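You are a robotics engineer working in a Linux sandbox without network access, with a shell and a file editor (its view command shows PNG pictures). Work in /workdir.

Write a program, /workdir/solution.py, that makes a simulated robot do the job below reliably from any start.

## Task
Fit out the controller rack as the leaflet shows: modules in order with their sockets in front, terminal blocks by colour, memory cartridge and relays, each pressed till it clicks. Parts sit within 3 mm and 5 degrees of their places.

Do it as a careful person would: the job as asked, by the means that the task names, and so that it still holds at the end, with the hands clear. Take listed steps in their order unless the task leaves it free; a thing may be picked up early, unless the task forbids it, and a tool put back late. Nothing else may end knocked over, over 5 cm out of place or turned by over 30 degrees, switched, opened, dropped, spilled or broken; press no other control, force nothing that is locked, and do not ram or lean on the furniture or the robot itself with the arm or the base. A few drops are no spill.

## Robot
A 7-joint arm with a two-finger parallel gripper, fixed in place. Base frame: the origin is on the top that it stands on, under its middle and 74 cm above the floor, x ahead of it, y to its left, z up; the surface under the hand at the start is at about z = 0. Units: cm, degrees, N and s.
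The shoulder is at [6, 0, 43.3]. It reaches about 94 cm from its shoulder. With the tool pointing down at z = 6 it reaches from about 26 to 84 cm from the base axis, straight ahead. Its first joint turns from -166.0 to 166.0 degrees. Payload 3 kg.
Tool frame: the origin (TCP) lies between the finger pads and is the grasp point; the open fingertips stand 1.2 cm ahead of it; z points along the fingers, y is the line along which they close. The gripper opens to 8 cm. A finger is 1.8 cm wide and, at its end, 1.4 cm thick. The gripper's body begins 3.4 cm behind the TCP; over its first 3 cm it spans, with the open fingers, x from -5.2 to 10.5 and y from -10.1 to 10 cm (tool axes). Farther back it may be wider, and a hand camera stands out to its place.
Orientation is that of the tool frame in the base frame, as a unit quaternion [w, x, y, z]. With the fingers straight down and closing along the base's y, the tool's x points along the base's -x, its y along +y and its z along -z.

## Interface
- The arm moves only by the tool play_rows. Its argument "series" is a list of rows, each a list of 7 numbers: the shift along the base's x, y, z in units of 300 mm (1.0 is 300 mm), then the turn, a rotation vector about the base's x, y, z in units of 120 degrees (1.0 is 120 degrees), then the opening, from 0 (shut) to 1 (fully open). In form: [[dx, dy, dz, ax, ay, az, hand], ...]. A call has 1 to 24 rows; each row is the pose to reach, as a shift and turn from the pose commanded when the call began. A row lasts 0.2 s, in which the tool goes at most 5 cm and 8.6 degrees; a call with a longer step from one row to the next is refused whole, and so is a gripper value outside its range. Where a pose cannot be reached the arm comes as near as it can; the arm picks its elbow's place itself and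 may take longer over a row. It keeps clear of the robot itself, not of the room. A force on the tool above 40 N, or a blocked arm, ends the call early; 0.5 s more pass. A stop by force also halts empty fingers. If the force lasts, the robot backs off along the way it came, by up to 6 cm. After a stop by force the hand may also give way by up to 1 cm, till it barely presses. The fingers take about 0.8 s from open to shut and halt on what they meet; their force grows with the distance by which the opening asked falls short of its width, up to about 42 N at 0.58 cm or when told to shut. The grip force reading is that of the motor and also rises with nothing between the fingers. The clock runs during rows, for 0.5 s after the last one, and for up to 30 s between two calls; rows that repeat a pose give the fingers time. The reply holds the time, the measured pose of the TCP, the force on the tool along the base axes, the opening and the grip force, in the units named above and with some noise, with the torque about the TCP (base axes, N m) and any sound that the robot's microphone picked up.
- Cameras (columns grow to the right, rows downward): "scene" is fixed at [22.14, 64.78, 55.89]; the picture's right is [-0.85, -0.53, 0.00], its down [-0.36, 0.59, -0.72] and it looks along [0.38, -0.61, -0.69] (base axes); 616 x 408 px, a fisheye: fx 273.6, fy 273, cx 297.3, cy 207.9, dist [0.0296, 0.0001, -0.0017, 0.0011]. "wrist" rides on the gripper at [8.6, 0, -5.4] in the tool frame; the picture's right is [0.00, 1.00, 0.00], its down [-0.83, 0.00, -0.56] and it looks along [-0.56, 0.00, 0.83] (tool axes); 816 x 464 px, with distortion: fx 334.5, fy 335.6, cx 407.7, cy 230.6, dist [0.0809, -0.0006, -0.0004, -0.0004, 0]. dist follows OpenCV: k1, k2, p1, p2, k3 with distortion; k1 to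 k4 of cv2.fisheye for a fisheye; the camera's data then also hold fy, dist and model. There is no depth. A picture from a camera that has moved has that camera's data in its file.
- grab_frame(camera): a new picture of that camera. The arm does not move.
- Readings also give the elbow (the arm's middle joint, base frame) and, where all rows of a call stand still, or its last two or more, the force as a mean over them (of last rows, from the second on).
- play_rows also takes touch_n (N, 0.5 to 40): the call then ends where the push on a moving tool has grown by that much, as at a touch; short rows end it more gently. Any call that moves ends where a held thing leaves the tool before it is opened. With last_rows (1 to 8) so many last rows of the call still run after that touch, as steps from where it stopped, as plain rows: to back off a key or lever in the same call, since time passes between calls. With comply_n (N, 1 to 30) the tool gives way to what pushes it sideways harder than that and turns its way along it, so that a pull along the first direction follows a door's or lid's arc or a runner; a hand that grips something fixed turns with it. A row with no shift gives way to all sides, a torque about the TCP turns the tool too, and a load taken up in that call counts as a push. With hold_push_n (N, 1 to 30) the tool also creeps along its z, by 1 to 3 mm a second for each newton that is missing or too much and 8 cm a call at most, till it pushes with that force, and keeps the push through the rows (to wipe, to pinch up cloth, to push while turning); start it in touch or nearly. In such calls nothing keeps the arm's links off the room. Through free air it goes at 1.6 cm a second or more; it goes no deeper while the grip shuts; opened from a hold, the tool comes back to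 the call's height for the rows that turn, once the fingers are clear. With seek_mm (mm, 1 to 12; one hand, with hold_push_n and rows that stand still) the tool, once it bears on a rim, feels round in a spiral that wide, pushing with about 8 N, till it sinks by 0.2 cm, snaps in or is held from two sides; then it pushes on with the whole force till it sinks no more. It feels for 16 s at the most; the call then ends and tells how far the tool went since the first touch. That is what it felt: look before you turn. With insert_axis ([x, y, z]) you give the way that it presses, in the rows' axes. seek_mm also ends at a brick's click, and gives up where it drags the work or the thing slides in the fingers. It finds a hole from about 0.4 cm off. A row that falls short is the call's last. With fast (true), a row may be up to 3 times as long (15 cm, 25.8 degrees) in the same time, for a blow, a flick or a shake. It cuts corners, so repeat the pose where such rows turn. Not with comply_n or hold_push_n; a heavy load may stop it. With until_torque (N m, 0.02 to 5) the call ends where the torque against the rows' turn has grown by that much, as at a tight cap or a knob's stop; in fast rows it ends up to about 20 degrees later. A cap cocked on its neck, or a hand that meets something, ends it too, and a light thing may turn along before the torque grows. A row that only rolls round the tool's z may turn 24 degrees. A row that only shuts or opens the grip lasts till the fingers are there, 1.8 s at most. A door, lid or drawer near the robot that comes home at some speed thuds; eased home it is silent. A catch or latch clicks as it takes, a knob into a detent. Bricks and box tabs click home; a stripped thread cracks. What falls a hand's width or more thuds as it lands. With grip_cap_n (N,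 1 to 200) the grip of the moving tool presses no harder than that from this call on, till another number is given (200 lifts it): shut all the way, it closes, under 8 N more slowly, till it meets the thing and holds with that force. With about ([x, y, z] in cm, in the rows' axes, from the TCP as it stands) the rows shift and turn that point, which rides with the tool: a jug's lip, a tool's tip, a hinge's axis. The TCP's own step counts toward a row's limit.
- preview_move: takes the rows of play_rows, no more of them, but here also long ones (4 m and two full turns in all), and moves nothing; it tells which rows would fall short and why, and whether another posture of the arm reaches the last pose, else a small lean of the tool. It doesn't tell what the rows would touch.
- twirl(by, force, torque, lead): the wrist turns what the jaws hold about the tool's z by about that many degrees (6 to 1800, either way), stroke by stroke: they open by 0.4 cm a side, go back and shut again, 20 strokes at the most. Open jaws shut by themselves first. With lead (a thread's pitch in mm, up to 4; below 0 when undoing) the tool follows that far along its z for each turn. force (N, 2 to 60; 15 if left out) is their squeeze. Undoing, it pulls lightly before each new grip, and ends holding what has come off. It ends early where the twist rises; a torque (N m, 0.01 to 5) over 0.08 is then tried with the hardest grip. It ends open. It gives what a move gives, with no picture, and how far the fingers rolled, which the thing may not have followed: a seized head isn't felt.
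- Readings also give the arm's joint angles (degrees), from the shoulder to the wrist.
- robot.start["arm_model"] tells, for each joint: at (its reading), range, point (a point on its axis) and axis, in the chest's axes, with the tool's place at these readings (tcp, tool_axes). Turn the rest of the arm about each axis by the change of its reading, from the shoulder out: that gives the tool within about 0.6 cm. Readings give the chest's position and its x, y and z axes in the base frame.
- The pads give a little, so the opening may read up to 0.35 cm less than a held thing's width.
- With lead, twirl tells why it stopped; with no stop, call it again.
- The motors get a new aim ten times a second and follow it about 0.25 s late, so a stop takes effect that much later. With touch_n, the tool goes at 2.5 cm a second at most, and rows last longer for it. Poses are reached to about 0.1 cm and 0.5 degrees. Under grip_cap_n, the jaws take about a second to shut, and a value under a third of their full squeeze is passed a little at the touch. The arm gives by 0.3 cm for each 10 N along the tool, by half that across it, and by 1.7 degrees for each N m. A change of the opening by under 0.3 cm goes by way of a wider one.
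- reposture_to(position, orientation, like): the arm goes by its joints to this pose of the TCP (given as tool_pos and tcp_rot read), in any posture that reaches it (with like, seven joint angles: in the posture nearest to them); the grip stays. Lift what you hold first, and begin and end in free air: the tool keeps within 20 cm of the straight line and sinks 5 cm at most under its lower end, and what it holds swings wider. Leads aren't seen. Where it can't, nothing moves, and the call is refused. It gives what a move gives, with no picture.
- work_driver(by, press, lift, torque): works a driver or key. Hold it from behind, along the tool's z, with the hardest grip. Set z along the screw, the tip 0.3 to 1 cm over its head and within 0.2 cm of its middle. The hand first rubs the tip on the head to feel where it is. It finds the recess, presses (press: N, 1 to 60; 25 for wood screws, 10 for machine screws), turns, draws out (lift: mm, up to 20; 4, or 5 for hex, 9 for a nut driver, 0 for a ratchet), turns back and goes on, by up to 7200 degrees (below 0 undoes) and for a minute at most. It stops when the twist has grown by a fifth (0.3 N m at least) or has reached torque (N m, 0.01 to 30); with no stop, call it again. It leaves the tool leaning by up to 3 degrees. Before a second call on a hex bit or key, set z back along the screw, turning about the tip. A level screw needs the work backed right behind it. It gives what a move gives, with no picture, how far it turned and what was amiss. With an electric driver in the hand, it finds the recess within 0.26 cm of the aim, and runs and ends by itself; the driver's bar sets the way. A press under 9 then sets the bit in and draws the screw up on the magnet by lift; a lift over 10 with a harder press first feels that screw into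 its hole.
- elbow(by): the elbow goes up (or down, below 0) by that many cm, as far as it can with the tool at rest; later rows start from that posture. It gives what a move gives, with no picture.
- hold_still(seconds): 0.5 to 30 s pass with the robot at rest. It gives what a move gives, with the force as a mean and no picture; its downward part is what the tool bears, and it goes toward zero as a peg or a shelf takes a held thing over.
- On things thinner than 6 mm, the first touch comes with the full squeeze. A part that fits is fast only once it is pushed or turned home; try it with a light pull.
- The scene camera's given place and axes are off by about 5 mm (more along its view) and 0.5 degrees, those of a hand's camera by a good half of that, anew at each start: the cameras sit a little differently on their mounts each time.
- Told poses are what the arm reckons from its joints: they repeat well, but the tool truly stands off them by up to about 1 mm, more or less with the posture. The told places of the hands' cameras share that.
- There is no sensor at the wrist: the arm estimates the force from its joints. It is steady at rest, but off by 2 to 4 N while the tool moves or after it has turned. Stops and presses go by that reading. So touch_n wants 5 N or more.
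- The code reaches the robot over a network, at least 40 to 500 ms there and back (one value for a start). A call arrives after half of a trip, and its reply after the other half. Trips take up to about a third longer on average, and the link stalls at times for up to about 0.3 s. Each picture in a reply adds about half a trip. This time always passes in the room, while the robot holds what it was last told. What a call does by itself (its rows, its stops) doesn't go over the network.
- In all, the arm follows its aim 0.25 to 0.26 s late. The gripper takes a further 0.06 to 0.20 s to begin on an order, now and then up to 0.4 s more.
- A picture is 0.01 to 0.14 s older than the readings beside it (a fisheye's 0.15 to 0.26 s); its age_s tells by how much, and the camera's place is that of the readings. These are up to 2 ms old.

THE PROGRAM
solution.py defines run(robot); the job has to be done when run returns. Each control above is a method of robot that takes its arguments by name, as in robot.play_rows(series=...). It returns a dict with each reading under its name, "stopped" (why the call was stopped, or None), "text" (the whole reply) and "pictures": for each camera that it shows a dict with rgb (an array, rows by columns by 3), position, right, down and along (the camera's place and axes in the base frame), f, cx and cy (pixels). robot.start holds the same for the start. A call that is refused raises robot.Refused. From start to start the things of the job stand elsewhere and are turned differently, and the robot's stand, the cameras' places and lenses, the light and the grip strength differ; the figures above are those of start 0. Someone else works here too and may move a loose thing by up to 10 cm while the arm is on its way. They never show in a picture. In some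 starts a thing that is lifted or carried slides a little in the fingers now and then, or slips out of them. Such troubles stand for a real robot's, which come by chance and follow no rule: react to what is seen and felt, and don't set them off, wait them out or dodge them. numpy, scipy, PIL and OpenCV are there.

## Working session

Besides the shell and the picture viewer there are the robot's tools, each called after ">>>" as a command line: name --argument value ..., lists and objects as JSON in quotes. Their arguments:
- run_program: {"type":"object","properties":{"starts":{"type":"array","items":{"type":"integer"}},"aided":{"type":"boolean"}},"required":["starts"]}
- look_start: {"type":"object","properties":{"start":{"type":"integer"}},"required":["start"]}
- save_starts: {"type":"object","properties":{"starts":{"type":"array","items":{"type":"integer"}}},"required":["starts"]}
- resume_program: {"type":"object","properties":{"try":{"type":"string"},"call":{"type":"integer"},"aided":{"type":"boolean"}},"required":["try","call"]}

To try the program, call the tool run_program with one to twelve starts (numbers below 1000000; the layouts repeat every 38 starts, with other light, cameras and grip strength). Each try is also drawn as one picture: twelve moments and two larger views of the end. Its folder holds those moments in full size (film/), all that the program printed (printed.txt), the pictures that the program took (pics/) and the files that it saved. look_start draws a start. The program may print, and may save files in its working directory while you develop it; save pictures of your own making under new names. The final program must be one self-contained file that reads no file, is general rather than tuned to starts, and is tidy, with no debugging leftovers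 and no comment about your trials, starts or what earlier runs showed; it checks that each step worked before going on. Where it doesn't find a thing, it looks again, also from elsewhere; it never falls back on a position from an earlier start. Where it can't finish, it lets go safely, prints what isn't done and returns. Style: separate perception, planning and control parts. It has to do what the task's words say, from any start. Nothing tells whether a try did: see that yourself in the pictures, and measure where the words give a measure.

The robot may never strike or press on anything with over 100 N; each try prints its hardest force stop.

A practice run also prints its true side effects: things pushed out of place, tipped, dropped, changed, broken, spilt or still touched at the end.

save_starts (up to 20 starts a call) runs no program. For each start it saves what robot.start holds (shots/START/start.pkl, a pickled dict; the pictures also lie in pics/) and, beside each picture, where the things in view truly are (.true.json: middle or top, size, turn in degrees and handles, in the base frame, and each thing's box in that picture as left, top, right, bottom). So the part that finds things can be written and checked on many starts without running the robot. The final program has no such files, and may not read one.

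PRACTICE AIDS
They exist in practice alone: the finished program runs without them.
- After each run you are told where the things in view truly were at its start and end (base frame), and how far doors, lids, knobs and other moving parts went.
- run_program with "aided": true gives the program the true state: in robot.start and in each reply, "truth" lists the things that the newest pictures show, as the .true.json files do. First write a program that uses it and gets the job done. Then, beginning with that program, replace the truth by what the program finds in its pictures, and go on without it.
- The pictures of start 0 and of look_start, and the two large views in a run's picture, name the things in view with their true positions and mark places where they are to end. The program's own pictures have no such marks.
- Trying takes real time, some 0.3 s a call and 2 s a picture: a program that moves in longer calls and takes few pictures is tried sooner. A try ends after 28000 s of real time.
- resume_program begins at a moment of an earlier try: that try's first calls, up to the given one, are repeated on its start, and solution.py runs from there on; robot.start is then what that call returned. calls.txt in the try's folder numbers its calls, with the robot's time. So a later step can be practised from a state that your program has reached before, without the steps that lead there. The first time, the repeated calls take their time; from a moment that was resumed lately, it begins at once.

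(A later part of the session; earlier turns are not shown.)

```bash
cd /workdir && sed -n 1,330p src/b_perception.py
```

```text
# ======================================================================================
# Perception
# ======================================================================================

# For each coloured tone: its hue, the hue's tolerance and the saturation from which it counts.
HUES = {RED: (0, 10, 0.28), ORANGE: (22, 10, 0.42), YELLOW: (47, 11, 0.44), GREEN: (132, 30, 0.18),
        BLUE: (225, 18, 0.26)}
TABLE_CHROMA = np.array([0.19, -0.19], np.float32)  # log red/green and log blue/green
EDGE_STEP = 0.5  # px between the samples across an edge
LIKELY, SURE = 1.05, 1.4  # qualities of a match
LEANING_HANDICAP = 0.1
SLIDES = (-1, -0.5, 0, 0.5, 1), (-0.5, 0, 0.5, 1), (-36, -24, -12, 0, 12, 24, 36)  # along the tool's x and z, about its y


def sample(image, pixels, interpolation=cv2.INTER_LINEAR):
    """The image's values at a grid of pixel places."""
    return cv2.remap(image, pixels.astype(np.float32), None, interpolation, borderMode=cv2.BORDER_REPLICATE)


class Camera:
    """The wrist camera: its lens, its place on the tool and its colour balance."""

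    def __init__(self, picture, tool, opening):
        self.height, self.width = picture["rgb"].shape[:2]
        self.focal = np.array([picture["f"], picture.get("fy", picture["f"])], float)
        self.centre = np.array([picture["cx"], picture["cy"]], float)
        self.distortion = np.array(picture.get("dist", np.zeros(5)), float)
        axes = np.column_stack([picture[key] for key in ("right", "down", "along")])
        self.mount = invert(tool) @ make_pose(turn(turn_vector(axes)), picture["position"])
        shanks = [[(0.5, side * (opening / 2 + y), z) for y in np.linspace(1.3, 1.7, 9)]
                  for side in (-1, 1) for z in np.linspace(-2.0, -1.5, 9)]
        pixels = self.project(apply(invert(self.mount), shanks))
        white = np.median(sample(np.asarray(picture["rgb"], np.float32), pixels), axis=(0, 1)) + 1
        self.gains = (white.mean() / white).astype(np.float32)
        self.table_chroma, self.table_value = TABLE_CHROMA, float(white.mean())

    def project(self, points):
        """Pixels of points in the camera's frame; those behind it land far outside the picture."""
        flat = points[..., :2] / np.maximum(points[..., 2:], 1e-3)
        flat = flat / np.maximum(length(flat)[..., None] / 2.5, 1)
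        x, y = flat[..., 0], flat[..., 1]
        k1, k2, p1, p2, k3 = self.distortion
        r2 = x * x + y * y
        radial = 1 + r2 * (k1 + r2 * (k2 + r2 * k3))
        bent = np.stack([x * radial + 2 * p1 * x * y + p2 * (r2 + 2 * x * x),
                         y * radial + p1 * (r2 + 2 * y * y) + 2 * p2 * x * y], -1)
        return bent * self.focal + self.centre

    def rays(self, pixels):
        bent = (np.asarray(pixels, float).reshape(-1, 1, 2) - self.centre) / self.focal
        flat = cv2.undistortPoints(bent, np.eye(3), self.distortion).reshape(-1, 2)
        return unit(np.column_stack([flat, np.ones(len(flat))]))

    def tone_maps(self, image):
        """For each tone, how well each pixel of a balanced image shows it (0 to 255)."""
        smooth = cv2.GaussianBlur(image, (0, 0), 0.9) + 1
        hue, saturation, value = cv2.split(cv2.cvtColor(smooth, cv2.COLOR_RGB2HSV))
        chroma = np.log(smooth[..., ::2] / smooth[..., 1:2])
        table = length(chroma[::4, ::4] - TABLE_CHROMA) < 0.09
        if table.mean() > 0.08:
            self.table_chroma = np.median(chroma[::4, ::4][table], axis=0)
            self.table_value = float(np.median(value[::4, ::4][table]))
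        brightness = np.log(value / self.table_value)
        brownness = chroma @ self.table_chroma / (self.table_chroma @ self.table_chroma)
        grey = ramp(brownness, 0.7, 0.5) * ramp(saturation, 0.38, 0.26)
        bright = 1 / (1 + np.exp(-(brightness + 0.22) / 0.16))
        black = ramp(brightness, -0.7, -1.0) * ramp(saturation, 0.55, 0.4)
        maps = {tone: ramp(abs((hue - centre + 180) % 360 - 180), 1.3 * width, 0.7 * width)
                * ramp(saturation, least, least + 0.12) for tone, (centre, width, least) in HUES.items()}
        maps[LIGHT] = grey * np.sqrt(bright)
        maps[DARK] = np.maximum(grey * np.sqrt(1 - bright), black)
        maps[BLACK] = np.maximum(grey * (1 - bright), black)
        maps[SHADE] = 1 - bright
        maps[TABLE] = ramp(length(chroma - self.table_chroma), 0.16, 0.09) * (1 - black)
        maps[ANY] = np.full_like(value, 0.5)
        return np.stack([(255 * maps[tone]).astype(np.uint8) for tone in range(ANY + 1)])


class View:
    """One wrist picture with the tool pose at which it was taken."""

    def __init__(self, camera, picture, tool, opening):
        self.camera, self.tool = camera, tool
        self.image = np.asarray(picture["rgb"], np.float32) * camera.gains
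        self.maps = camera.tone_maps(self.image)
        self.fingers = [Thing(FINGER, pose) for pose in finger_poses(tool, opening)]

    @property
    def pose(self):
        return self.tool @ self.camera.mount

    @property
    def eye(self):
        return self.pose[:3, 3]

    def project(self, points):
        return self.camera.project(apply(invert(self.pose), points))

    def rays(self, pixels):
        return self.camera.rays(pixels) @ self.pose[:3, :3].T

    def contains(self, pixels, border=0):
        limit = np.array([self.camera.width, self.camera.height]) - 1 - border
        return ((pixels >= border) & (pixels <= limit)).all(-1)

    def shows(self, tones, pixels):
        """How well the pixels show the tones, from 0 to 1."""
        columns = np.clip(np.rint(pixels[..., 0]), 0, self.camera.width - 1).astype(int)
        rows = np.clip(np.rint(pixels[..., 1]), 0, self.camera.height - 1).astype(int)
        return self.maps[tones, rows, columns] / np.float32(255)

    def trace(self, things, rays):
        """Distance along each ray to the fingers or the nearest of the things, and the tone that is due there."""
        eye, nearest, due = self.eye, np.full(len(rays), np.inf), np.full(len(rays), TABLE)
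        for thing in [*self.fingers, *things]:
            depth, tones = thing.trace(eye, rays)
            due, nearest = np.where(depth < nearest, tones, due), np.minimum(nearest, depth)
        return nearest, due

    def sees(self, points, things):
        offsets = points - self.eye
        return self.contains(self.project(points)) & (self.trace(things, unit(offsets))[0] > length(offsets))

    def scale_at(self, point):
        """Pixels per cm."""
        return self.camera.focal[0] / max((point - self.eye) @ self.pose[:3, 2], 4.0)


def tone_weights(shape, tones, covered):
    """For a drawn shape, weights that reward each tone where it is due, and punish the body's tone around it."""
    width = max(2, round(0.11 * np.sqrt(covered.sum())))
    rim = cv2.dilate(covered.astype(np.uint8), np.ones((2 * width + 1,) * 2, np.uint8)).astype(bool) & ~covered
    weights = {tone: (tones == tone) / np.sqrt((tones == tone).sum() + 0.1 * covered.sum() + 1)
               for tone in set(shape.tones) - {ANY}}
    weights[shape.tones[0]] = weights[shape.tones[0]] - rim / np.sqrt(rim.sum() + 1)
    total = sum(abs(weight).sum() for weight in weights.values()) + 1e-9
    return {tone: (weight / total).astype(np.float32) for tone, weight in weights.items()}


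def agreement(thing, view, others, samples=64):
    """How well the picture's tones agree with the thing (-1 to 1), and the share of it that is in sight."""
    eye = view.eye
    ahead = unit(thing.middle - eye)
    right = unit(np.cross(view.pose[:3, 1], ahead))
    steps = np.linspace(-1.25, 1.25, samples) * thing.shape.radius
    points = thing.middle + steps[None, :, None] * right + steps[:, None, None] * np.cross(ahead, right)
    rays, pixels = unit(points - eye).reshape(-1, 3), view.project(points)
    inside = view.contains(pixels)
    if not inside.any():
        return 0.0, 0.0
    depth, tones = (a.reshape(inside.shape) for a in thing.trace(eye, rays))
    covered = np.isfinite(depth)
    behind, due = (a.reshape(inside.shape) for a in view.trace(others, rays))
    open_ = inside & (behind > np.where(covered, depth - 0.3, length(thing.middle - eye)))
    score = seen = 0.0
    for tone, weight in tone_weights(thing.shape, tones, covered).items():
        telling = open_ & (covered | (due != tone) | (tone not in HUES))
        score += (weight * (2 * view.shows(tone, pixels) - 1))[telling].sum()
        seen += abs(weight)[telling].sum()
    return score / (seen + 1e-6), (open_ & covered).sum() / max(covered.sum(), 1)


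def search(shape, rotations, view, place, level, reach, others, count=1):
    """Slides drawings of the shape over a level around a place; returns the best (score, pose) pairs."""
    eye = view.eye
    centre = np.array([place[0], place[1], level + shape.size.min() / 2])
    stretch = min(length(centre - eye) / max(eye[2] - centre[2], 1), 2.5) if shape.radius < 10 else 1
    cell = min(shape.radius * np.sqrt(stretch) / 15, 0.6)
    inner, outer = int(1.25 * shape.radius * stretch / cell), int(reach / cell)
    steps = cell * np.arange(-inner - outer, inner + outer + 1)
    points = centre + steps[None, :, None] * X + steps[:, None, None] * Y
    pixels = view.project(points)
    open_ = view.sees(points.reshape(-1, 3), others).reshape(pixels.shape[:2])
    evidence = {tone: ((sample(view.maps[tone], pixels) / 127.5 - 1) * open_).astype(np.float32)
                for tone in set(shape.tones) - {ANY}}
    window = points[outer:outer + 2 * inner + 1, outer:outer + 2 * inner + 1]
    rays = unit(window - eye).reshape(-1, 3)
    found = []
    for rotation in rotations:
        pose = shape.resting(rotation, place, level)
        depth, tones = (a.reshape(window.shape[:2]) for a in Thing(shape, pose).trace(eye, rays))
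        scores = sum(cv2.matchTemplate(evidence[tone], weight, cv2.TM_CCORR)
                     for tone, weight in tone_weights(shape, tones, np.isfinite(depth)).items())
        _, best, _, (column, row) = cv2.minMaxLoc(scores)
        found.append((best, shifted(pose, cell * np.array([column - outer, row - outer, 0]))))
    distinct = []
    for score, pose in sorted(found, key=lambda pair: -pair[0]):
        if len(distinct) < count and all(pose_gap(pose, other)[1] > 25 for _, other in distinct):
            distinct.append((score, pose))
    return distinct


def visible_edges(thing, view, others):
    """Edge pieces in sight: their points, pixels, half spans and normals in the picture, and the tones beside them."""
    middles, spans, first, second, rounding = thing.shape.edges()
    eye = view.eye
    towards = unit(apply(invert(thing.pose), eye) - middles)
    a, b = (towards * first).sum(1, keepdims=True), (towards * second).sum(1, keepdims=True)
    outward = unit(np.where(a * b < 0, first * abs(b) + second * abs(a), first + second))
    points = apply(thing.pose, middles + rounding[:, None] * (outward - first - second))
    spans = spans @ thing.pose[:3, :3].T
    pixels = view.project(points)
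    along = (view.project(points + spans) - view.project(points - spans)) / 2
    least, most = np.minimum(a, b)[:, 0], np.maximum(a, b)[:, 0]
    keep = np.flatnonzero(view.contains(pixels, 5) & (length(along) > 0.6) & (most > 0.08)
                          & ((least < 0) | (least > 0.2)))
    if len(keep):
        offsets = apply(thing.pose, middles[keep]) - eye
        keep = keep[thing.trace(eye, unit(offsets))[0] > length(offsets) - 0.06]
    if not len(keep):
        return None
    points, pixels, along = points[keep], pixels[keep], along[keep]
    normals = unit(along[:, ::-1] * (1, -1))
    clear, tones = np.ones(len(keep), bool), []
    for side in (-1, 1):
        tones.append(thing.trace(eye, view.rays(pixels + side * 1.5 * normals))[1])
        clear &= view.trace(others, view.rays(pixels + side * 2.5 * normals))[0] > length(points - eye) - 0.3
    return [array[clear] for array in (points, pixels, along, normals, *tones)] if clear.any() else None


def edge_evidence(thing, view, others, offsets, pivot, axes):
    """For each edge piece in sight: how it moves with the pose, and the contrast and merit at each offset across it."""
    edges = visible_edges(thing, view, others)
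    if edges is None:
        return None
    points, pixels, along, normals, before, after = edges
    wide = np.concatenate([offsets[0] - EDGE_STEP * np.arange(3, 0, -1), offsets,
                           offsets[-1] + EDGE_STEP * np.arange(1, 4)])
    line = pixels[:, None] + wide[None, :, None] * normals[:, None]
    colours = np.mean([sample(view.image, line + k * along[:, None], cv2.INTER_CUBIC)
                       for k in np.linspace(-0.9, 0.9, 5)], axis=0)
    contrast = length(colours[:, 5:-1] + colours[:, 4:-2] - colours[:, 2:-4] - colours[:, 1:-5]) / 2
    change = view.shows(after[:, None], line) - view.shows(before[:, None], line)
    fitting = np.clip(0.4 + 1.5 * (change[:, 6:] - change[:, :-6]), 0.05, 1)
    strength = np.maximum(contrast - 3, 0)
    slope = np.column_stack([((view.project(points + 0.01 * axis) - pixels) * normals).sum(1) / 0.01
                             for axis in np.eye(3)])
    motion = np.hstack([slope @ axes, np.radians(np.cross(points - pivot, slope)) @ axes])
    return motion, contrast, fitting * strength / (strength + 12)


def coarse_step(motion, merit, offsets, spread):
    """The pose change, drawn from within the spread, that lays the most edge pieces on likely edges."""
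    random = np.random.default_rng(0)
    rows = np.arange(0, len(motion), 1 + len(motion) // 250)
    best = np.zeros(6)
    for narrowing, blur in ((1, 2.5), (0.35, 1.5), (0.12, 1.0)):
        soft = cv2.GaussianBlur(merit[rows].astype(np.float32), (15, 1), blur)
        steps = np.vstack([best, best + narrowing * spread * random.standard_normal((2000, 6))])
        columns = np.rint((steps @ motion[rows].T - offsets[0]) / EDGE_STEP).astype(int)
        within = np.clip(columns, 0, len(offsets) - 1)
        scores = (soft[np.arange(len(rows)), within] * (within == columns)).mean(1)
        best = steps[(scores - 0.002 * ((steps / spread) ** 2).sum(1)).argmax()]
    return best


def fit_edges(thing, views, spread, others, axes=np.eye(3)):
    """Refines a pose on the edges in the views; returns it with the share of edge pieces that were found.

    `spread` is the uncertainty of the given pose: three shifts along `axes` and three turns about them.
    """
    spread = np.maximum(np.array(spread, float), 1e-4)
    pivot = thing.middle
    scale = max(view.scale_at(pivot) for view in views)
    first_reach = np.clip(2 * scale * (spread[:3].max() + np.radians(spread[3:].max()) * thing.shape.radius / 2), 4, 30)

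    def changed(by):
        rotation = turn(axes @ by[3:])
        return make_pose(rotation, pivot + axes @ by[:3] - rotation @ pivot) @ thing.pose

    change, support = np.zeros(6), 0.0
    for stage, reach in enumerate((int(first_reach), 4, 3)):
        offsets = np.arange(-reach, reach + 0.1, EDGE_STEP)
        moved = Thing(thing.shape, changed(change))
        evidence = [edge_evidence(moved, view, others, offsets, moved.middle, axes) for view in views]
        evidence = [found for found in evidence if found is not None]
        if not evidence:
            return thing.pose, 0.0
        motion, contrast, merit = (np.vstack(column) for column in zip(*evidence))
        left, middle, right = contrast[:, :-2], contrast[:, 1:-1], contrast[:, 2:]
        peaks = merit[:, 1:-1] * ((middle > left) & (middle >= right))
        places = offsets[1:-1] + EDGE_STEP * np.clip((right - left) / (2 * abs(2 * middle - left - right) + 1e-6), -1, 1)
        step = coarse_step(motion, merit, offsets, spread) if stage == 0 else np.zeros(6)
        rows = np.arange(len(motion))
        for tolerance in (1.5, 1.0, 0.7):
            misses = places - (motion @ step)[:, None]
            weights = peaks / (1 + (misses / tolerance) ** 2) ** 1.5
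            chosen = weights.argmax(1)
            weighted = 2 * motion.T * weights[rows, chosen]
            step = np.linalg.solve(weighted @ motion + np.diag(spread ** -2),
                                   weighted @ places[rows, chosen] - change / spread ** 2)
        change += step
        support = ((abs(misses[rows, chosen]) < 1.0) & (peaks[rows, chosen] > 0.08)).sum() / (len(rows) + 3)
    return changed(change), support


def headings(step, full=360):
    return [turn(Z * angle) for angle in np.arange(0, full, step)]


def all_attitudes(reversible):
    """Rotations about 22 degrees apart."""
    tilts = [turn(X * tilt) @ spin for tilt in np.arange(0, 181, 22.5)
             for spin in headings(22.5 / max(np.sin(np.radians(tilt)), 0.01), 180 if reversible else 360)]
    return [heading @ tilt for heading in headings(22.5) for tilt in tilts]


def ground_point(view, pixel, level):
    ray = view.rays(pixel)[0]
    return view.eye + ray * (level - view.eye[2]) / min(ray[2], -0.1)


def judge(shape, pose, view, spread, others, axes=np.eye(3)):
    """Fits a pose to a view; returns how good the match is (0 to 2) and the fitted pose."""
    pose, support = fit_edges(Thing(shape, pose), [view], spread, others, axes)
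    score, seen = agreement(Thing(shape, pose), view, others)
    return (score + support) * ramp(seen, 0.1, 0.5), pose


def judge_leaning(shape, pose, view, others):
    """The same for a thing that leans: it lies just as far from the camera as makes it bear on something."""
    obstacles, offsets = Obstacles(others), np.arange(-6, 6, 0.1)
    for shift, angle in ((0.3, 10), (0.2, 6), (0.1, 3)):
        poses = shifted(pose, offsets[:, None] * unit(apply(pose, shape.middle) - view.eye))
        pose = poses[(abs(obstacles.clearance(shape, poses, 1)) + 0.04 * abs(offsets)).argmin()]
        quality, pose = judge(shape, pose, view, np.repeat((shift, angle), 3), others)
    return quality, pose


def best_of(matches):
```

```bash
cd /workdir && sed -n 331,610p src/b_perception.py
```

```text
    return max(matches, key=lambda match: match[0], default=(0.0, None))


def find_rack(view, others):
    """The rack's pose as it appears in the view, or None if the view doesn't show it well."""
    for _, rough in search(RACK, headings(5), view, ground_point(view, view.camera.centre, 0), 0, 55, others, count=3):
        rotations = [turn(Z * angle) @ rough[:3, :3] for angle in (-4, -2, 0, 2, 4)]
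        rough = search(RACK, rotations, view, rough[:3, 3], 0, 3, others)[0][1]
        fits = [fit_edges(Thing(RACK, rough @ ends), [view], (0.5, 0.5, 0.3, 0, 0, 1.2), others)[0]
                for ends in BOTH_ENDS]
        quality, pose = best_of(judge(RACK, fit, view, (0.15, 0.15, 0.3, 0.6, 0.6, 0.4), others) for fit in fits)
        if quality > SURE:
            return pose
    return None


def calibrate(camera, sightings):
    """Finds the camera's true mount from (view, apparent rack pose) pairs; returns the rack's true pose."""
    marks = np.array([(x, y, 1) for x in (-11, 11) for y in (-3, 3)], float)
    seen = [(view.tool, apply(invert(view.pose) @ pose, marks)) for view, pose in sightings]
    rough = levelled(sightings[-1][1])

    def unpack(values):
        return (camera.mount @ make_pose(turn(values[3:6]), values[:3]),
                rough @ make_pose(turn(Z * values[9]), values[6:9]))

    def errors(values):
        mount, rack = unpack(values)
        misses = [(apply(tool @ mount, points) - apply(rack, marks)).ravel() / (0.002 * length(points).mean())
                  for tool, points in seen]
        return np.concatenate(misses + [values[:6] / 0.5, [rack[2, 3] / 0.04]])

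    camera.mount, rack_pose = unpack(least_squares(errors, np.zeros(10), loss="soft_l1").x)
    return rack_pose


def find_leaflet(views, rack, others):
    """The pose of the leaflet, which stands behind the rack and faces it, or None."""
    others = [*others, Thing(Shape([box(90, (-90, 7), (0, 0.5))]), rack.pose)]
    rotations = [turn(Z * angle) @ rack.pose[:3, :3] for angle in range(-30, 31, 2)]
    rough = [search(LEAFLET_FOOT, rotations, view, apply(rack.pose, (0, 25, 0)), 0, 30, others)[0] for view in views]
    grid = np.stack(np.meshgrid(np.arange(-60, 60.1, 0.5), np.arange(0.5, 12, 0.5), 0), -1)[:, :, 0]
    best = 0.45, None
    for _, foot in sorted(rough, key=lambda pair: -pair[0])[:3]:
        pose = foot @ make_pose(LEAFLET_LEAN, (0, 0, 0.15))
        points = apply(pose, grid)
        paper = sum((view.shows(LIGHT, view.project(points)) - 0.3)
                    * view.sees(points.reshape(-1, 3), others).reshape(grid.shape[:2]) for view in views)
        covered = np.convolve(paper.sum(0), np.ones(int(2 * LEAFLET.size[0])), "same")
        pose = pose @ make_pose(position=grid[0, covered.argmax()] * X)
        for spread in ((1, 0.5, 0, 0, 0, 1.5), (0.4, 0.2, 0.1, 0.5, 0, 0.5)):
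            pose, support = fit_edges(Thing(LEAFLET, pose), views, spread, others, foot[:3, :3])
        if support > best[0]:
            best = support, pose
    return best[1]


def unexplained_patches(view, known):
    """For each tone, the (pixel, area in px) of the patches that no known thing accounts for."""
    stride = 3
    pixels = np.stack(np.meshgrid(np.arange(1, view.camera.width, stride), np.arange(1, view.camera.height, stride)), -1)
    due = view.trace(known, view.rays(pixels))[1].reshape(pixels.shape[:2])
    greys = (LIGHT, DARK, BLACK)
    patches = {}
    for tone in (*HUES, LIGHT, BLACK):
        alike = (tone,) if tone in HUES else greys
        explained = cv2.dilate(np.isin(due, (*alike, SHADE, ANY)).astype(np.uint8), np.ones((5, 5), np.uint8))
        shown = np.max([view.shows(other, pixels) for other in alike], axis=0) > 0.55
        mask = cv2.morphologyEx((shown & (explained == 0)).astype(np.uint8), cv2.MORPH_CLOSE, np.ones((3, 3), np.uint8))
        mask = cv2.morphologyEx(mask, cv2.MORPH_OPEN, np.ones((2, 2), np.uint8))
        _, _, stats, centres = cv2.connectedComponentsWithStats(mask)
        patches[tone] = [(stride * centre, stride ** 2 * area) for centre, area in zip(centres[1:], stats[1:, 4])]
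    return patches


class Scene:
    """What is known of the room, kept up to date from each view."""

    def __init__(self, camera, parts):
        self.camera, self.parts = camera, parts
        self.rack, self.leaflet, self.stand = Thing(RACK), Thing(LEAFLET), Thing(ROBOT_STAND, np.eye(4))
        self.held = None
        self.spots = np.array(list(itertools.product(range(-30, 31, 3), range(-24, 19, 3), [0])), float)
        self.bare = np.zeros(len(self.spots), bool)

    def known(self, besides=None):
        things = (self.rack, self.leaflet, self.stand, *self.parts)
        return [thing for thing in things if thing.pose is not None and thing is not besides]

    def loose(self):
        return [part for part in self.parts if not part.seated and part is not self.held]

    def missing(self):
        return [part for part in self.loose() if part.pose is None]

    def obstacles(self, besides=None):
        """The known things, with the leaflet's stand or, while that is not found, all the room where it may be."""
        if self.rack.pose is None:
            tall = Thing(Shape([box(150, 150, (0, 26))]), np.eye(4))
        elif self.leaflet.pose is None:
            tall = Thing(Shape([box(40, (0, 30), (-17, 0))]), self.rack.pose @ make_pose(LEAFLET_LEAN, (0, 13, 0)))
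        else:
            tall = Thing(LEAFLET_WITH_STAND, self.leaflet.pose)
        return [*self.known(besides), tall]

    def hidden(self, point, eyes, besides=None):
        """For each place of the camera, whether a known thing stands between it and the point."""
        offsets = eyes - point
        depths = np.array([thing.trace(point, unit(offsets))[0] for thing in self.known(besides)])
        return ((depths > 0.5) & (depths < length(offsets))).any(0)

    def open_ground(self):
        return X * 50 if self.rack.pose is None else apply(self.rack.pose, (0, -12, 0))

    def bare_spots(self):
        """Places where bare table was seen, and for each the share of such places around it."""
        spots = self.spots[self.bare]
        around = (length(spots[:, None] - spots) < 14).sum(1)
        return apply(self.rack.pose, spots), around / around.max(initial=1)

    def with_all_seated_but(self, last):
        """A copy of the scene as it will be when only that part is left."""
        future = copy.copy(self)
        future.parts = [copy.copy(part) for part in self.parts if part is not last]
        for part in future.parts:
            part.pose = part.seats(self.rack.pose)[0]
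        return future

    def observe(self, view):
        """Follows the loose parts that the view shows where they were, and looks in it for the others."""
        for part in self.loose():
            if part.pose is not None:
                self.follow(part, view)
        for small in (False, True):
            wanted = [part for part in self.loose() if part.seen_in is not view and part.reversible == small]
            patches = unexplained_patches(view, self.known()) if wanted else {}
            for part in sorted(wanted, key=lambda part: (part.pose is not None, -part.sighting)):
                self.discover(part, view, patches[part.shape.tones[0]])
        spots = apply(self.rack.pose, self.spots)
        shown = view.sees(spots, self.known())
        around = spots[:, None] + 1.5 * CORNER_SIGNS * (1, 1, 0)
        self.bare[shown] = view.shows(TABLE, view.project(around[shown])).mean(1) > 0.7

    def follow(self, part, view):
        others = self.known(part)
        score, seen = agreement(part, view, others)
        if seen < 0.4:
            return
        if leans(part.pose):
            quality, pose = judge_leaning(part.shape, part.pose, view, others)
            quality -= LEANING_HANDICAP
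        else:
            quality, pose = judge(part.shape, part.pose, view, (0.25, 0.25, 0, 0, 0, 4), others)
        if not part.reversible:
            straight, reversed_ = (agreement(Thing(part.shape, pose @ end), view, others)[0] for end in BOTH_ENDS)
            if reversed_ > straight + 0.05:
                quality, pose = quality + reversed_ - straight, pose @ HALF_TURN
        fallen = quarter_turns_from_upright(pose) > 0
        if (quality < SURE or fallen or leans(pose)) and (seen > 0.75 or part.disturbed):
            credit = -0.08 if fallen else 0.15 * (quality > LIKELY)
            quality, pose = best_of([(quality + credit, pose), self.match(part, view, part.middle, 2.5),
                                     *self.matches_in_socket(part, view)])
        if quality > LIKELY:
            self.record(part, view, pose, quality)
        elif score < 0 and seen > 0.7:
            part.lose()

    def discover(self, part, view, patches):
        matches = []
        for pixel, area in sorted(patches, key=lambda patch: -patch[1]):
            place = ground_point(view, pixel, part.shape.size.min() / 2)
            size = np.sqrt(area) / view.scale_at(place)
            if (len(matches) < (6 if part.pose is None else 2) and 0.45 * part.shape.radius < size < 15 and length(place - self.rack.middle) < 60
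                    and view.sees(place[None], [thing for thing in self.known() if thing.shape.radius > 20])[0]):
                matches.append(self.match(part, view, place, 1 + 0.7 * size))
        quality, pose = best_of(matches + self.matches_in_socket(part, view))
        if quality > (LIKELY + 0.1 if part.pose is None else SURE + 0.1):
            middle = apply(pose, part.shape.middle)
            if all(length(other.middle - middle) > 1 for other in self.known(part)):
                self.record(part, view, pose, quality)

    def match(self, part, view, point, reach):
        """The best (quality, pose) of the part, resting in any way on any surface near the line of sight to a point."""
        shape, others = part.shape, self.known(part)
        places = []
        for level in RESTING_LEVELS:
            place = ground_point(view, view.project(point), level + shape.size.mean() / 2)
            if level == 0 or (abs(self.heights_around(place, 0.7 * shape.radius) - level) < 0.15).any():
                places.append((place, level))
        upright = headings(12, 180 if part.reversible else 360)
        fallen = [heading @ side for heading in headings(12)
                  for side in [*ON_A_SIDE[:2 if part.reversible else 4], UPSIDE_DOWN]]
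        matches = []
        for rotations, handicap in ((upright, 0), (fallen, 0.08 + 0.14 * ramp(view.scale_at(point), 22, 14))):
            rough = [found for place, level in places
                     for found in search(shape, rotations, view, place, level, reach, others, count=4) if found[0] > 0]
            for _, pose in sorted(rough, key=lambda found: -found[0])[:6]:
                quality, pose = judge(shape, pose, view, (0.25, 0.25, 0, 0, 0, 7), others)
                matches.append((quality - handicap, pose))
            if not rough or best_of(matches)[0] > SURE:
                break
        quality, pose = best_of(matches)
        if part.disturbed and matches and quality < SURE + 0.15:
            middle = apply(pose, shape.middle)
            if Obstacles(others).distances(middle)[:-1].min() < shape.radius + 0.5:
                level = apply(pose, shape.corners)[:, 2].min()
                rough = search(shape, all_attitudes(part.reversible), view, middle, level, shape.radius, others, count=10)
                rough += sorted(matches, key=lambda match: -match[0])[:3]
                leaning = best_of(judge_leaning(shape, guess, view, others) for _, guess in rough)
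                return best_of([(quality, pose), (leaning[0] - handicap - LEANING_HANDICAP, leaning[1])])
        return quality, pose

    def matches_in_socket(self, part, view):
        """The good (quality, pose) pairs of the part as if it had fallen loosely into its own socket."""
        seat = shifted(part.seats(self.rack.pose)[0], 0.15 * Z)
        matches = [judge(part.shape, seat @ make_pose(turn(lean)), view, (0.05, 0.05, 0.2, 3, 3, 2), self.known(part))
                   for lean in (0 * X, 9 * X, -9 * X, 7 * Y, -7 * Y) if part.disturbed]
        return [(quality + 0.1, pose) for quality, pose in matches if quality > SURE]

    def heights_around(self, place, radius):
        """Heights of the rack and the seated parts around a place."""
        above = place * (1, 1, 0) + 500 * Z
        steps = np.linspace(-radius, radius, 5)
        rays = unit(np.array(list(itertools.product(steps, steps, [-500]))))
        fixed = [self.rack, *(part for part in self.parts if part.seated)]
        return np.maximum(500 - np.min([thing.trace(above, rays)[0] for thing in fixed], axis=0), 0)

    def record(self, part, view, pose, quality):
        """Takes over a newly seen pose, unless it only repeats one that was seen better."""
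        there = Thing(part.shape, pose)
        seen = agreement(there, view, self.known(part))[1]
        sighting = length(there.middle - view.eye) * (1 + 3 * ramp(quality, SURE, LIKELY)) / seen ** 2
        if sighting > 350:
            return
        if part.pose is None or sighting < 1.3 * part.sighting or (
                length(apply(pose, part.shape.corners) - apply(part.pose, part.shape.corners)).max() > sighting / 60):
            note("record", part.name, "%.2f %.0f" % (quality, sighting), apply(pose, part.shape.middle), turn_vector(pose[:3, :3]).round()) if part.pose is None or pose_gap(pose, part.pose)[0] > 0.3 or pose_gap(pose, part.pose)[1] > 8 else 0
            part.pose, part.sighting = pose, sighting
        part.seen_in = view

    def locate_held(self, view, grip):
        """Where the held part sits in the tool frame, given where it sat before it perhaps slid; None if it isn't seen."""
        shape, others = self.held.shape, self.known(self.held)

        def refined(pose, shift, angle):
            return judge(shape, pose, view, (shift, 0.03, 0.7 * shift, 0.25, angle, 0.25), others, view.tool[:3, :3])

        quality, pose = refined(view.tool @ grip, 0.1, 0.5)
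        if quality < SURE + 0.3:
            x, z, angle = np.array(list(itertools.product(*SLIDES))).T[..., None]
            slid = view.tool @ make_pose(turn(angle * Y), x * X + z * Z) @ grip
            rough = sorted(slid, key=lambda guess: -agreement(Thing(shape, guess), view, [], 32)[0])[:8]
            better = best_of(refined(refined(guess, 0.4, 5)[1], 0.15, 2) for guess in [pose, *rough])
            note("  slid? %.2f %.2f" % (quality, better[0]), *np.round(pose_gap(pose, better[1]), 2))
            quality, pose = best_of([(quality + 0.15, pose), better])
        note("  in hand %.2f" % quality, (invert(view.tool) @ pose @ invert(grip))[:3, 3], turn_vector((invert(view.tool) @ pose @ invert(grip))[:3, :3]))
        return invert(view.tool) @ pose if quality > LIKELY - 0.1 else None

    def sits_right(self, part, view):
        """Whether the view shows the part in its seat; None if it shows too little of it."""
        others, seat = self.known(part), part.pose
        if agreement(part, view, others)[1] < 0.3:
            return None
        pose, support = fit_edges(part, [view], (0.1, 0.1, 0.1, 1, 1, 1), others)
        score = agreement(Thing(part.shape, pose), view, others)[0]
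        distance, angle = pose_gap(pose, seat, part.shape.middle)
        note("  check", part.name, "%.2f %.2f  %.2f %.1f" % (score, support, distance, angle))
        return bool(score + support > 0.6 and distance < 0.35 and angle < 5)

    def locate_rack(self, view):
        """The rack's pose as this view shows it, which cancels the arm's small errors in this posture."""
        seated = [part for part in self.parts if part.seated]
        boxes = RACK.boxes + [(centre + part.seat, *rest) for part in seated for centre, *rest in part.shape.boxes]
        others = [thing for thing in self.known(self.rack) if thing not in seated]
        pose, support = fit_edges(Thing(Shape(boxes), self.rack.pose), [view], (0.1, 0.1, 0.05, 0.1, 0.1, 0.2), others)
        note("  rack %.2f" % support, apply(invert(self.rack.pose) @ pose, self.held.seat) - self.held.seat)
        return pose if support > 0.4 else self.rack.pose
```

```bash
cd /workdir && cat src/c_planning.py
```

```text
# ======================================================================================
# Planning
# ======================================================================================

TOOL_DOWN = np.diag([-1.0, 1.0, -1.0])
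READY_POSTURE = (0, 0, 125, 0, 55, 0)  # joints 2 to 7: the elbow up, the tool down and high over the table
TRAVEL_CLEARANCE, SWING_CLEARANCE = 2.0, 5.0  # the arm may stray from the planned way in a long swing
PICK_HOVER = 5.6
PLACE_HOVERS = (2.2, 3.8, 5.5, 7.4, 9.4, 12)
SET_DOWN_COST = 7.0

# Choices of a grasp, each with its cost: the depth of the pads' middle under the part's top, and the room between
# each open finger and the part.
GRASP_DEPTHS = ((1.3, 0.0), (0.7, 0.2), (0.4, 0.8), (0.1, 1.8), (-0.2, 3.5))
FINGER_GAPS = ((0.5, 0.0), (0.22, 1.5))
GRASP_TILTS = (0, 8, 16, 24, 31, 40, 48, 55)


def joint_travel(a, b):
    """Roughly how far the hand moves between two postures."""
    return length((a - b) * (1, 0.9, 0.7, 0.7, 0.4, 0.4, 0.25))


def unhooking(joints):
    """Postures that straighten the elbow by degrees, which takes the forearm off the mast."""
    return joints - np.outer((15, 30, 45, 60), np.eye(7)[3])


def over_the_top(joints):
    """Postures that lead from behind the mast, with the arm upright over its shoulder, to the ready posture."""
    onward = ((-55, 0, 50, 0, 40, 0), (-35, 0, 100, 0, 55, 0), READY_POSTURE)
    return np.array([(*joints[:3], 45, *joints[4:])] + [(joints[0], *rest) for rest in onward])


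class Grasp(NamedTuple):
    """A way to hold a part, or a stack of such ways."""
    hold: np.ndarray  # the tool's pose in the part's frame
    width: float
    opening: float
    cost: float = 0.0

    def select(self, index):
        return Grasp(*(np.asarray(field)[index] for field in self))


class Stop(NamedTuple):
    """Where the hand takes or leaves a part, and where it hovers before that."""
    contact: np.ndarray
    hover: np.ndarray
    posture: np.ndarray


class Transfer(NamedTuple):
    """A way to bring a part to its seat or, where no grasp allows that, to a better place on the table."""
    cost: float
    grasp: Grasp
    pick: Stop
    place: Stop
    target: np.ndarray
    seats: bool


def grasps_of(shape, pose):
    """All the grasps from above on two opposite faces of a resting part."""
    vertical = abs(pose[2, :3]).argmax()
    up = np.eye(3)[vertical] * np.sign(pose[2, vertical])
    centre, half = shape.centres[0], shape.halves[0]
    tilts = np.unique(np.outer((-1, 1), GRASP_TILTS))
    grasps = []
    for closing, across in itertools.permutations({0, 1, 2} - {vertical}):
        line, side = np.eye(3)[closing], np.eye(3)[across]
        middle = np.where(line, shape.middle, centre)
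        rotations = turn(tilts[:, None] * line) @ np.column_stack([np.cross(up, line), line, -up])
        for (depth, depth_cost), (gap, gap_cost), offset, end in itertools.product(
                GRASP_DEPTHS, FINGER_GAPS, (0, -1, 1), BOTH_ENDS):
            if depth < half[vertical]:
                pads = middle + up * (half[vertical] - depth) + side * offset * 0.55 * half[across]
                cost = depth_cost + gap_cost + 2 * abs(offset) + 0.5 * (closing != 1)
                grasps += [(hold, shape.size[closing], shape.size[closing] + 2 * gap, cost)
                           for hold in make_pose(rotations, pads - PAD_AHEAD * rotations[:, :, 2]) @ end]
    return Grasp(*map(np.array, zip(*grasps)))


def rough_grasps(shape, pose):
    """Grasps across the part at any heading, which count on the shutting pads to turn it flat against them."""
    centre = apply(pose, shape.centres[0])
    corners = apply(pose, shape.corners) - centre
    choices = itertools.product(range(0, 360, 12), range(-48, 49, 12), (-1, 0, 1), (0, 0.6, 1.2))
    yaw, tilt, aside, up = np.array(list(choices)).T[..., None]
    level = turn(yaw * Z) @ TOOL_DOWN
    rotations, lines = level @ turn(tilt * Y), level[:, :, 1]
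    low, high = (lines @ corners.T).min(1), (lines @ corners.T).max(1)
    pads = (centre + lines * (low + high)[:, None] / 2 + aside * 0.3 * shape.radius * level[:, :, 0]
            + (corners[:, 2].max() - 1.1 + up) * Z)
    skew = np.degrees(np.arccos(abs(lines @ pose[:3, :3]).max(1).clip(0, 1)))
    grasps = Grasp(invert(pose) @ make_pose(rotations, pads - PAD_AHEAD * rotations[:, :, 2]),
                   np.full(len(lines), shape.size.min()), high - low + 0.6,
                   skew / 6 + 3 * abs(aside[:, 0]) + 2 * up[:, 0] ** 2)
    return grasps.select(grasps.opening < FULL_OPENING)


def gap_to_part(shape, limb, poses, enough):
    """The gap between a part and a piece of the hand, for poses of that piece in the part's frame."""
    return Obstacles([Thing(shape, make_pose(position=100 * Z))]).clearance(limb, shifted(poses, 100 * Z), enough)


def squared(shape, hold, opening):
    """The hold once the pads have centred the part and turned it flat against them, if their opening fits that."""
    line = hold[:3, 1]
    fitting = abs(line) * (abs(shape.size - opening - 0.1) < 0.35)
    if fitting.max() < 0.5:
        return hold
    face = np.eye(3)[fitting.argmax()] * np.sign(line[fitting.argmax()])
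    rotation = turn(unit(np.cross(line, face)) * angle_between(line, face)) @ hold[:3, :3]
    return make_pose(rotation, np.where(face, shape.middle, hold[:3, 3]))


def tilt_cost(poses, holds):
    """What the tool's lean costs, for each hold (rows) and each pose of the part (columns)."""
    tilt = angle_between(holds[:, None, :3, 2], -poses[None, :, 2, :3])
    return np.where(tilt < 62, (tilt / 35) ** 2, np.inf)


class Kinematics:
    """The arm's chain of joints, from the model that the robot gives at the start. Works on stacks of postures."""

    def __init__(self, start):
        model = start["arm_model"]
        chest = make_pose(np.transpose(start["chest axes"]), start["chest position"])
        self.home = np.array(model["at"], float)
        self.low, self.high = np.array(model["range"], float).T
        self.points, self.axes = apply(chest, model["point"]), unit(np.array(model["axis"]) @ chest[:3, :3].T)
        self.tool = chest @ make_pose(turn(turn_vector(np.transpose(model["tool_axes"]))), model["tcp"])

    def forward(self, joints):
        """The tool's poses, and a point on each joint's axis with its direction."""
        rotation, origin = np.tile(np.eye(3), (len(joints), 1, 1)), np.zeros((len(joints), 3))
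        points, axes = [], []
        for point, axis, angles in zip(self.points, self.axes, (joints - self.home).T):
            points.append(rotation @ point + origin)
            axes.append(rotation @ axis)
            rotation = rotation @ turn(angles[:, None] * axis)
            origin = points[-1] - rotation @ point
        return make_pose(rotation, origin) @ self.tool, np.stack(points, 1), np.stack(axes, 1)

    def tool_at(self, posture):
        return self.forward(posture[None])[0][0]

    def plain_postures(self, tools):
        """Rough postures with the elbow up."""
        wrists = tools[:, :3, 3] - 20.7 * tools[:, :3, 2] - self.points[0]
        azimuth = np.degrees(np.arctan2(wrists[:, 1], wrists[:, 0]))
        yaw = np.degrees(np.arctan2(-tools[:, 0, 1] - tools[:, 1, 0], tools[:, 1, 1] - tools[:, 0, 0]))
        joints = np.tile((0.0, 30, 0, 125, 0, 25, 0), (len(tools), 1))
        joints[:, 0], joints[:, 6] = azimuth, (azimuth - yaw + 225) % 360 - 225
        return joints

    def inverse(self, tools, seeds=None):
        """Postures near the seeds that reach the poses, and how strained they are (inf where out of reach)."""
        seeds = self.plain_postures(tools) if seeds is None else np.broadcast_to(seeds, (len(tools), 7))
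        joints = np.clip(seeds, self.low, self.high)
        stiffness = np.array([0.3, 0.05, 3, 0.05, 0.15, 0.05, 0.05])
        for pull in np.geomspace(0.3, 1e-5, 18):
            reached, points, axes = self.forward(joints)
            error = np.hstack([tools[:, :3, 3] - reached[:, :3, 3],
                               0.4 * turn_vector(tools[:, :3, :3] @ reached[:, :3, :3].swapaxes(1, 2))])
            slopes = np.dstack([np.radians(np.cross(axes, reached[:, None, :3, 3] - points)), 0.4 * axes])
            excess = joints - np.clip(joints, self.low + 10, self.high - 10)
            barrier = 30.0 * (excess != 0)
            normal = slopes @ slopes.swapaxes(1, 2) + np.eye(7) * (pull * (stiffness + barrier) + pull / 5)[:, None]
            wanted = slopes @ error[..., None] - pull * (stiffness * (joints - seeds) + barrier * excess)[..., None]
            step = np.linalg.solve(normal, wanted)[..., 0]
            joints = np.clip(joints + step / np.maximum(abs(step).max(1, keepdims=True) / 25, 1), self.low, self.high)
        room = np.minimum(joints - self.low, self.high - joints).min(1)
        strain = (3 * ramp(room, 18, 2) ** 2 + 4 * ramp(joints[:, 3], 65, 40) ** 2
                  + (joints[:, 2] / 50) ** 2 + (joints[:, 4] / 90) ** 2)
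        return joints, np.where((length(error) < 0.1) & (room > 2) & (joints[:, 3] > 40), strain, np.inf)


class Planner:
    """Chooses grasps, viewpoints and routes that keep clear of what the scene holds."""

    def __init__(self, kinematics, scene):
        self.kinematics, self.scene = kinematics, scene

    def clearance(self, obstacles, joints, opening, load):
        """Tool poses and clearances at the postures; `load` is None or a thing posed in the tool frame."""
        tools, points, _ = self.kinematics.forward(joints)
        gaps = [obstacles.hand_clearance(tools, opening, SWING_CLEARANCE), obstacles.arm_clearance(tools, points)]
        if load:
            gaps.append(obstacles.clearance(load.shape, tools @ load.pose, SWING_CLEARANCE))
        return tools, np.min(gaps, axis=0)

    def route(self, start, goal, opening, load=None, widest=SWING_CLEARANCE):
        """The postures through which the arm passes freely from one posture to another, or None."""
        obstacles = Obstacles(self.scene.obstacles(self.scene.held))
        ends, end_gaps = self.clearance(obstacles, np.array([start, goal]), opening, load)
        end_gaps = np.minimum(0.6 * end_gaps, end_gaps - 0.2).clip(max=0.8 * TRAVEL_CLEARANCE)

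        def free(a, b):
            tools, gaps = self.clearance(obstacles, np.linspace(a, b, 2 + int(joint_travel(a, b))), opening, load)
            away = length(tools[:, None, :3, 3] - ends[:, :3, 3]) + 7 * length(tools[:, None, :3, 1] - ends[:, :3, 1])
            margin = np.interp(abs(a - b).max(), (50, 130), (TRAVEL_CLEARANCE, widest))
            return (gaps >= np.minimum((end_gaps + 0.15 * np.maximum(away - 4, 0) ** 1.5).min(1), margin)).all()

        offsets = np.array([(up, *aside) for up in (0, 4, 8, 13, 20, 28) for aside in ((0, 0), (8, 0), (18, 0), (0, 5))])
        stages = []
        for tool, posture in zip(ends, (start, goal)):
            inward = unit((self.scene.open_ground() - tool[:3, 3]) * (1, 1, 0))
            outward = unit((tool[:3, 3] - self.kinematics.points[0]) * (1, 1, 0))
            postures, strain = self.kinematics.inverse(shifted(tool, offsets @ (Z, inward, outward)), posture)
            stages.append([posture] + [via for via in postures[1:][np.isfinite(strain[1:])]])
        leaves = functools.cache(lambda side, k: k == 0 or free(stages[side][0], stages[side][k]))

        def effort(pair):
            first, second = stages[0][pair[0]], stages[1][pair[1]]
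            return (joint_travel(start, first) + joint_travel(first, second) + joint_travel(second, goal)
                    + 10 * np.count_nonzero(pair))

        for i, j in sorted(itertools.product(*(range(len(stage)) for stage in stages)), key=effort):
            if leaves(0, i) and leaves(1, j) and free(stages[0][i], stages[1][j]):
                return [stage[k] for stage, k in zip(stages, (i, j)) if k]
        return self.route(start, goal, opening, load, TRAVEL_CLEARANCE) if widest > TRAVEL_CLEARANCE else None

    def viewpoints(self, target, distance, side, slant, joints):
        """(tool pose, posture) pairs, best first, from which the camera sees the target.

        The camera should stand `slant` degrees off the vertical, toward the direction `side`.
        """
        yaw, lean, scale = np.array(list(itertools.product(range(0, 360, 15), (-12, 0, 12, 25, 40), (1, 0.85, 1.25)))).T
        mount = self.scene.camera.mount
        sight = mount[:3, :3] @ unit(np.array([0, -0.1, 1]))
        pitch = angle_between(sight, Z) - slant - lean
        rotations = turn(yaw[:, None] * Z) @ TOOL_DOWN @ turn(pitch[:, None] * Y)
        eyes = target - distance * scale[:, None] * (rotations @ sight)
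        tools = make_pose(rotations, eyes - rotations @ mount[:3, 3])
        postures, strain = self.kinematics.inverse(tools)
        _, gaps = self.clearance(Obstacles(self.scene.obstacles()), postures, FULL_OPENING, None)
        cost = (strain + angle_between(np.cross(Z, rotations[:, :, 1]), unit(side * (1, 1, 0))) / 40 + abs(lean) / 15
                + 4 * abs(scale - 1) + joint_travel(joints, postures) / 300 + 6 * self.scene.hidden(target, eyes))
        cost[gaps < TRAVEL_CLEARANCE] = np.inf
        return [(tools[k], postures[k]) for k in np.argsort(cost)[:6] if np.isfinite(cost[k])]

    def rate_stops(self, part, poses, grasps, lifts, joints):
        """The cost of taking or leaving the part at each pose with each grasp, coming along `lifts`, and the stops."""
        obstacles = Obstacles(self.scene.obstacles(part))
        tools = poses @ grasps.hold
        hovers = shifted(tools, lifts)
        body = gap_to_part(part.shape, HAND, grasps.hold, 1.5)
        fingers, load = np.full(len(tools), 0.5), np.full(len(tools), 0.2)
        for share in (0, 1, 0.15, 0.35, 0.65):
            live = np.minimum(body, fingers) > 0.08
            if live.any():
                raised = shifted(tools[live], share * lifts[live])
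                body[live] = np.minimum(body[live], obstacles.clearance(HAND, raised, 1.5))
                for finger in finger_poses(raised, grasps.opening[live]) + finger_poses(raised, grasps.width[live]):
                    fingers[live] = np.minimum(fingers[live], obstacles.clearance(FINGER, finger, 0.5))
                if share > 0.2:
                    carried = shifted(poses, share * lifts)[live]
                    load[live] = np.minimum(load[live], obstacles.clearance(part.shape, carried, 0.2))
        live = np.minimum(body, fingers) > 0.08
        cost = np.where(live, 3 * ramp(body, 1.5, 0) ** 2 + 4 * ramp(fingers, 0.5, 0) ** 2 + 5 * (load < 0.05), np.inf)
        postures = np.zeros((len(tools), 7))
        if live.any():
            seeds = None
            for stage in (tools[live], hovers[live]):
                seeds, strain = self.kinematics.inverse(stage, seeds)
                gaps = obstacles.arm_clearance(*self.kinematics.forward(seeds)[:2])
                cost[live] += np.where(gaps > 0, strain / 2 + ramp(gaps, 2, 0), np.inf)
            postures[live] = seeds
            cost += joint_travel(joints, postures) / 150
        return cost, [Stop(*fields) for fields in zip(tools, hovers, postures)]

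    def rate_picks(self, part, grasps, joints, failed):
        """The same for taking the part where it stands, coming along the fingers or else from straight above."""
        lifts = -PICK_HOVER * (part.pose @ grasps.hold)[:, :3, 2]
        cost, stops = self.rate_stops(part, part.pose, grasps, lifts, joints)
        barred = np.flatnonzero(np.isinf(cost))
        if len(barred):
            lifts = np.tile(PICK_HOVER * Z, (len(barred), 1))
            for k, extra, stop in zip(barred, *self.rate_stops(part, part.pose, grasps.select(barred), lifts, joints)):
                cost[k], stops[k] = extra + 1, stop
        eyes = (np.array([stop.hover for stop in stops]) @ self.scene.camera.mount)[:, :3, 3]
        corners = apply(part.pose, part.shape.centres[0] + 0.6 * CORNER_SIGNS * part.shape.halves[0])
        cost += 8 * np.mean([self.scene.hidden(corner, eyes, part) for corner in corners], axis=0) ** 2
        return cost + failure_cost(stops, failed), stops

    def rate_places(self, part, poses, grasps, joints, failed=()):
        obstacles = Obstacles(self.scene.obstacles(part))
        heights = np.full(len(poses), float(PLACE_HOVERS[-1]))
        for height in PLACE_HOVERS[-2::-1]:
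            heights[obstacles.clearance(part.shape, shifted(poses, height * Z), 1.2) > 1.15] = height
        cost, stops = self.rate_stops(part, poses, grasps, heights[:, None] * Z, joints)
        return cost + failure_cost(stops, failed), stops

    def free_spots(self, part):
        """A few places on the bare table with room for the part, best first, each with its cost."""
        spots, openness = self.scene.bare_spots()
        room = Obstacles(self.scene.obstacles(part)).distances(spots + 2 * Z)[:, :-1].min(1)
        reach = length((spots - self.kinematics.points[0])[:, :2])
        merit = (3 * ramp(room, 11, 4) + 2 * ramp(abs(reach - 54), 6, 22) + 2 * ramp(openness, 0.85, 0.5)
                 + length(spots - part.middle) / 60)
        chosen = []
        for k in np.argsort(merit):
            if len(chosen) < 4 and room[k] > part.shape.radius + 1.5 and all(length(spots[k] - spots[chosen]) > 8):
                chosen.append(k)
        return list(zip(spots[chosen], merit[chosen]))

    def over_bare_table(self, part, tool, joints):
        """(tool pose, posture) pairs over the free spots, with the tool turned as it is."""
        for spot, _ in self.free_spots(part):
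            pose = make_pose(tool[:3, :3], spot + 14 * Z)
            postures, strain = self.kinematics.inverse(pose[None], joints)
            if np.isfinite(strain[0]):
                yield pose, postures[0]

    def resting_places(self, part, joints):
        """Poses on the bare table from which the part can be taken better, with their costs."""
        stances = [(np.eye(3), 0)] + [(turn(axis * lean), 2) for axis in (X, Y) for lean in (-6, 6)]
        if quarter_turns_from_upright(part.pose) > 0:
            stances += [(side, 2 * SET_DOWN_COST) for side in ON_A_SIDE]
        if quarter_turns_from_upright(part.pose) > 1:
            stances.append((UPSIDE_DOWN, 4 * SET_DOWN_COST))
        places = [(part.shape.resting(heading @ self.scene.rack.pose[:3, :3] @ stance, spot, 0), merit + cost)
                  for spot, merit in self.free_spots(part) for heading in headings(45) for stance, cost in stances]
        if not places:
            return np.zeros((0, 4, 4)), np.zeros(0)
        poses, costs = map(np.array, zip(*places))
        plain = grasps_of(part.shape, np.eye(4))
        best = (plain.cost + tilt_cost(np.eye(4)[None], plain.hold)[:, 0]).argsort()[:2]
        upright = np.array([levelled(pose) for pose in poses])
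        onward = np.min([self.rate_places(part, upright, plain.select([k] * len(poses)), joints)[0] for k in best], axis=0)
        return poses, SET_DOWN_COST + costs + np.minimum(onward, SET_DOWN_COST)

    def cheapest(self, part, grasps, targets, target_costs, seats, joints, failed, limit=np.inf):
        """The best transfer among these grasps and targets that costs less than the limit, or None."""
        bounds = grasps.cost[:, None] + target_costs + tilt_cost(targets, grasps.hold)
        picks = {0: None} if part is self.scene.held else {}
        if not picks:
            bounds += tilt_cost(part.pose[None], grasps.hold)
        best = None
        for _ in range(60):
            order = bounds.argsort(axis=None)[:120]
            rows, columns = np.unravel_index(order[bounds.flat[order] < limit], bounds.shape)
            if not len(rows):
                break
            if any(row not in picks for row in rows):
                new = [row for row in bounds.min(1).argsort() if row not in picks][:120]
                cost, stops = self.rate_picks(part, grasps.select(new), joints, failed)
                bounds[new] += cost[:, None]
                picks.update(zip(new, stops))
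                continue
            cost, stops = self.rate_places(part, targets[columns], grasps.select(rows), joints, failed)
            cost += bounds[rows, columns]
            bounds[rows, columns] = np.inf
            k = cost.argmin()
            if cost[k] < (best.cost if best else limit):
                best = Transfer(cost[k], grasps.select(rows[k]), picks[rows[k]], stops[k], targets[columns[k]], seats)
                limit = 0.85 * cost[k] - 0.5
        return best

    def transfer(self, part, grasps, may_seat, joints, failed):
        """The best transfer of the part with one of the grasps, or None."""
        best = self.cheapest(part, grasps, part.seats(self.scene.rack.pose), 0, True, joints, failed) if may_seat else None
        if best is None or best.cost > SET_DOWN_COST + 2:
            limit = best.cost if best else np.inf
            best = self.cheapest(part, grasps, *self.resting_places(part, joints), False, joints, failed, limit) or best
        return best

    def fetch(self, part, may_seat, joints, failed):
        """The best transfer of a loose part, or None."""
        return (self.transfer(part, grasps_of(part.shape, part.pose), may_seat, joints, failed)
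                or self.transfer(part, rough_grasps(part.shape, part.pose), False, joints, failed))

    def fingertip_stop(self, part, joints):
        """Where the shut fingertips bear on the top of a part in its seat, clear of a module's socket, or None."""
        tip = np.array([0, 0 if part.reversible else 1.2, part.shape.size[2]])
        rotations = np.array([heading @ TOOL_DOWN @ turn(tilt * Y) for tilt in (0, -15, 15) for heading in headings(30)])
        nothing = np.zeros(len(rotations))
        shut = Grasp(make_pose(rotations, tip - TIP_AHEAD * rotations[:, :, 2]), nothing, nothing, nothing)
        cost, stops = self.rate_stops(part, part.pose, shut, np.tile(3 * Z, (len(rotations), 1)), joints)
        cost += tilt_cost(part.pose[None], shut.hold)[:, 0]
        return stops[cost.argmin()] if np.isfinite(cost.min()) else None

    def will_be_hemmed_in(self, part, joints):
        """Whether the other parts, once seated, would leave no good way to take this one."""
        later = Planner(self.kinematics, self.scene.with_all_seated_but(part))
        grasps = grasps_of(part.shape, part.pose)
        plan = later.transfer(part, grasps, True, joints, [])
        if plan and plan.cost < 2 * SET_DOWN_COST:
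            return False
        now = self.transfer(part, grasps, False, joints, [])
        return now is not None and (plan is None or now.cost < plan.cost - 3)


def failure_cost(stops, failed):
    """Discourages tool poses like those that have failed."""
    tools = np.array([stop.contact for stop in stops])
    return sum(4 * ramp(length(tools[:, :3, 3] - pose[:3, 3]), 3, 1)
               * ramp(length(turn_vector(tools[:, :3, :3] @ pose[:3, :3].T)), 25, 0) for pose in failed)
```

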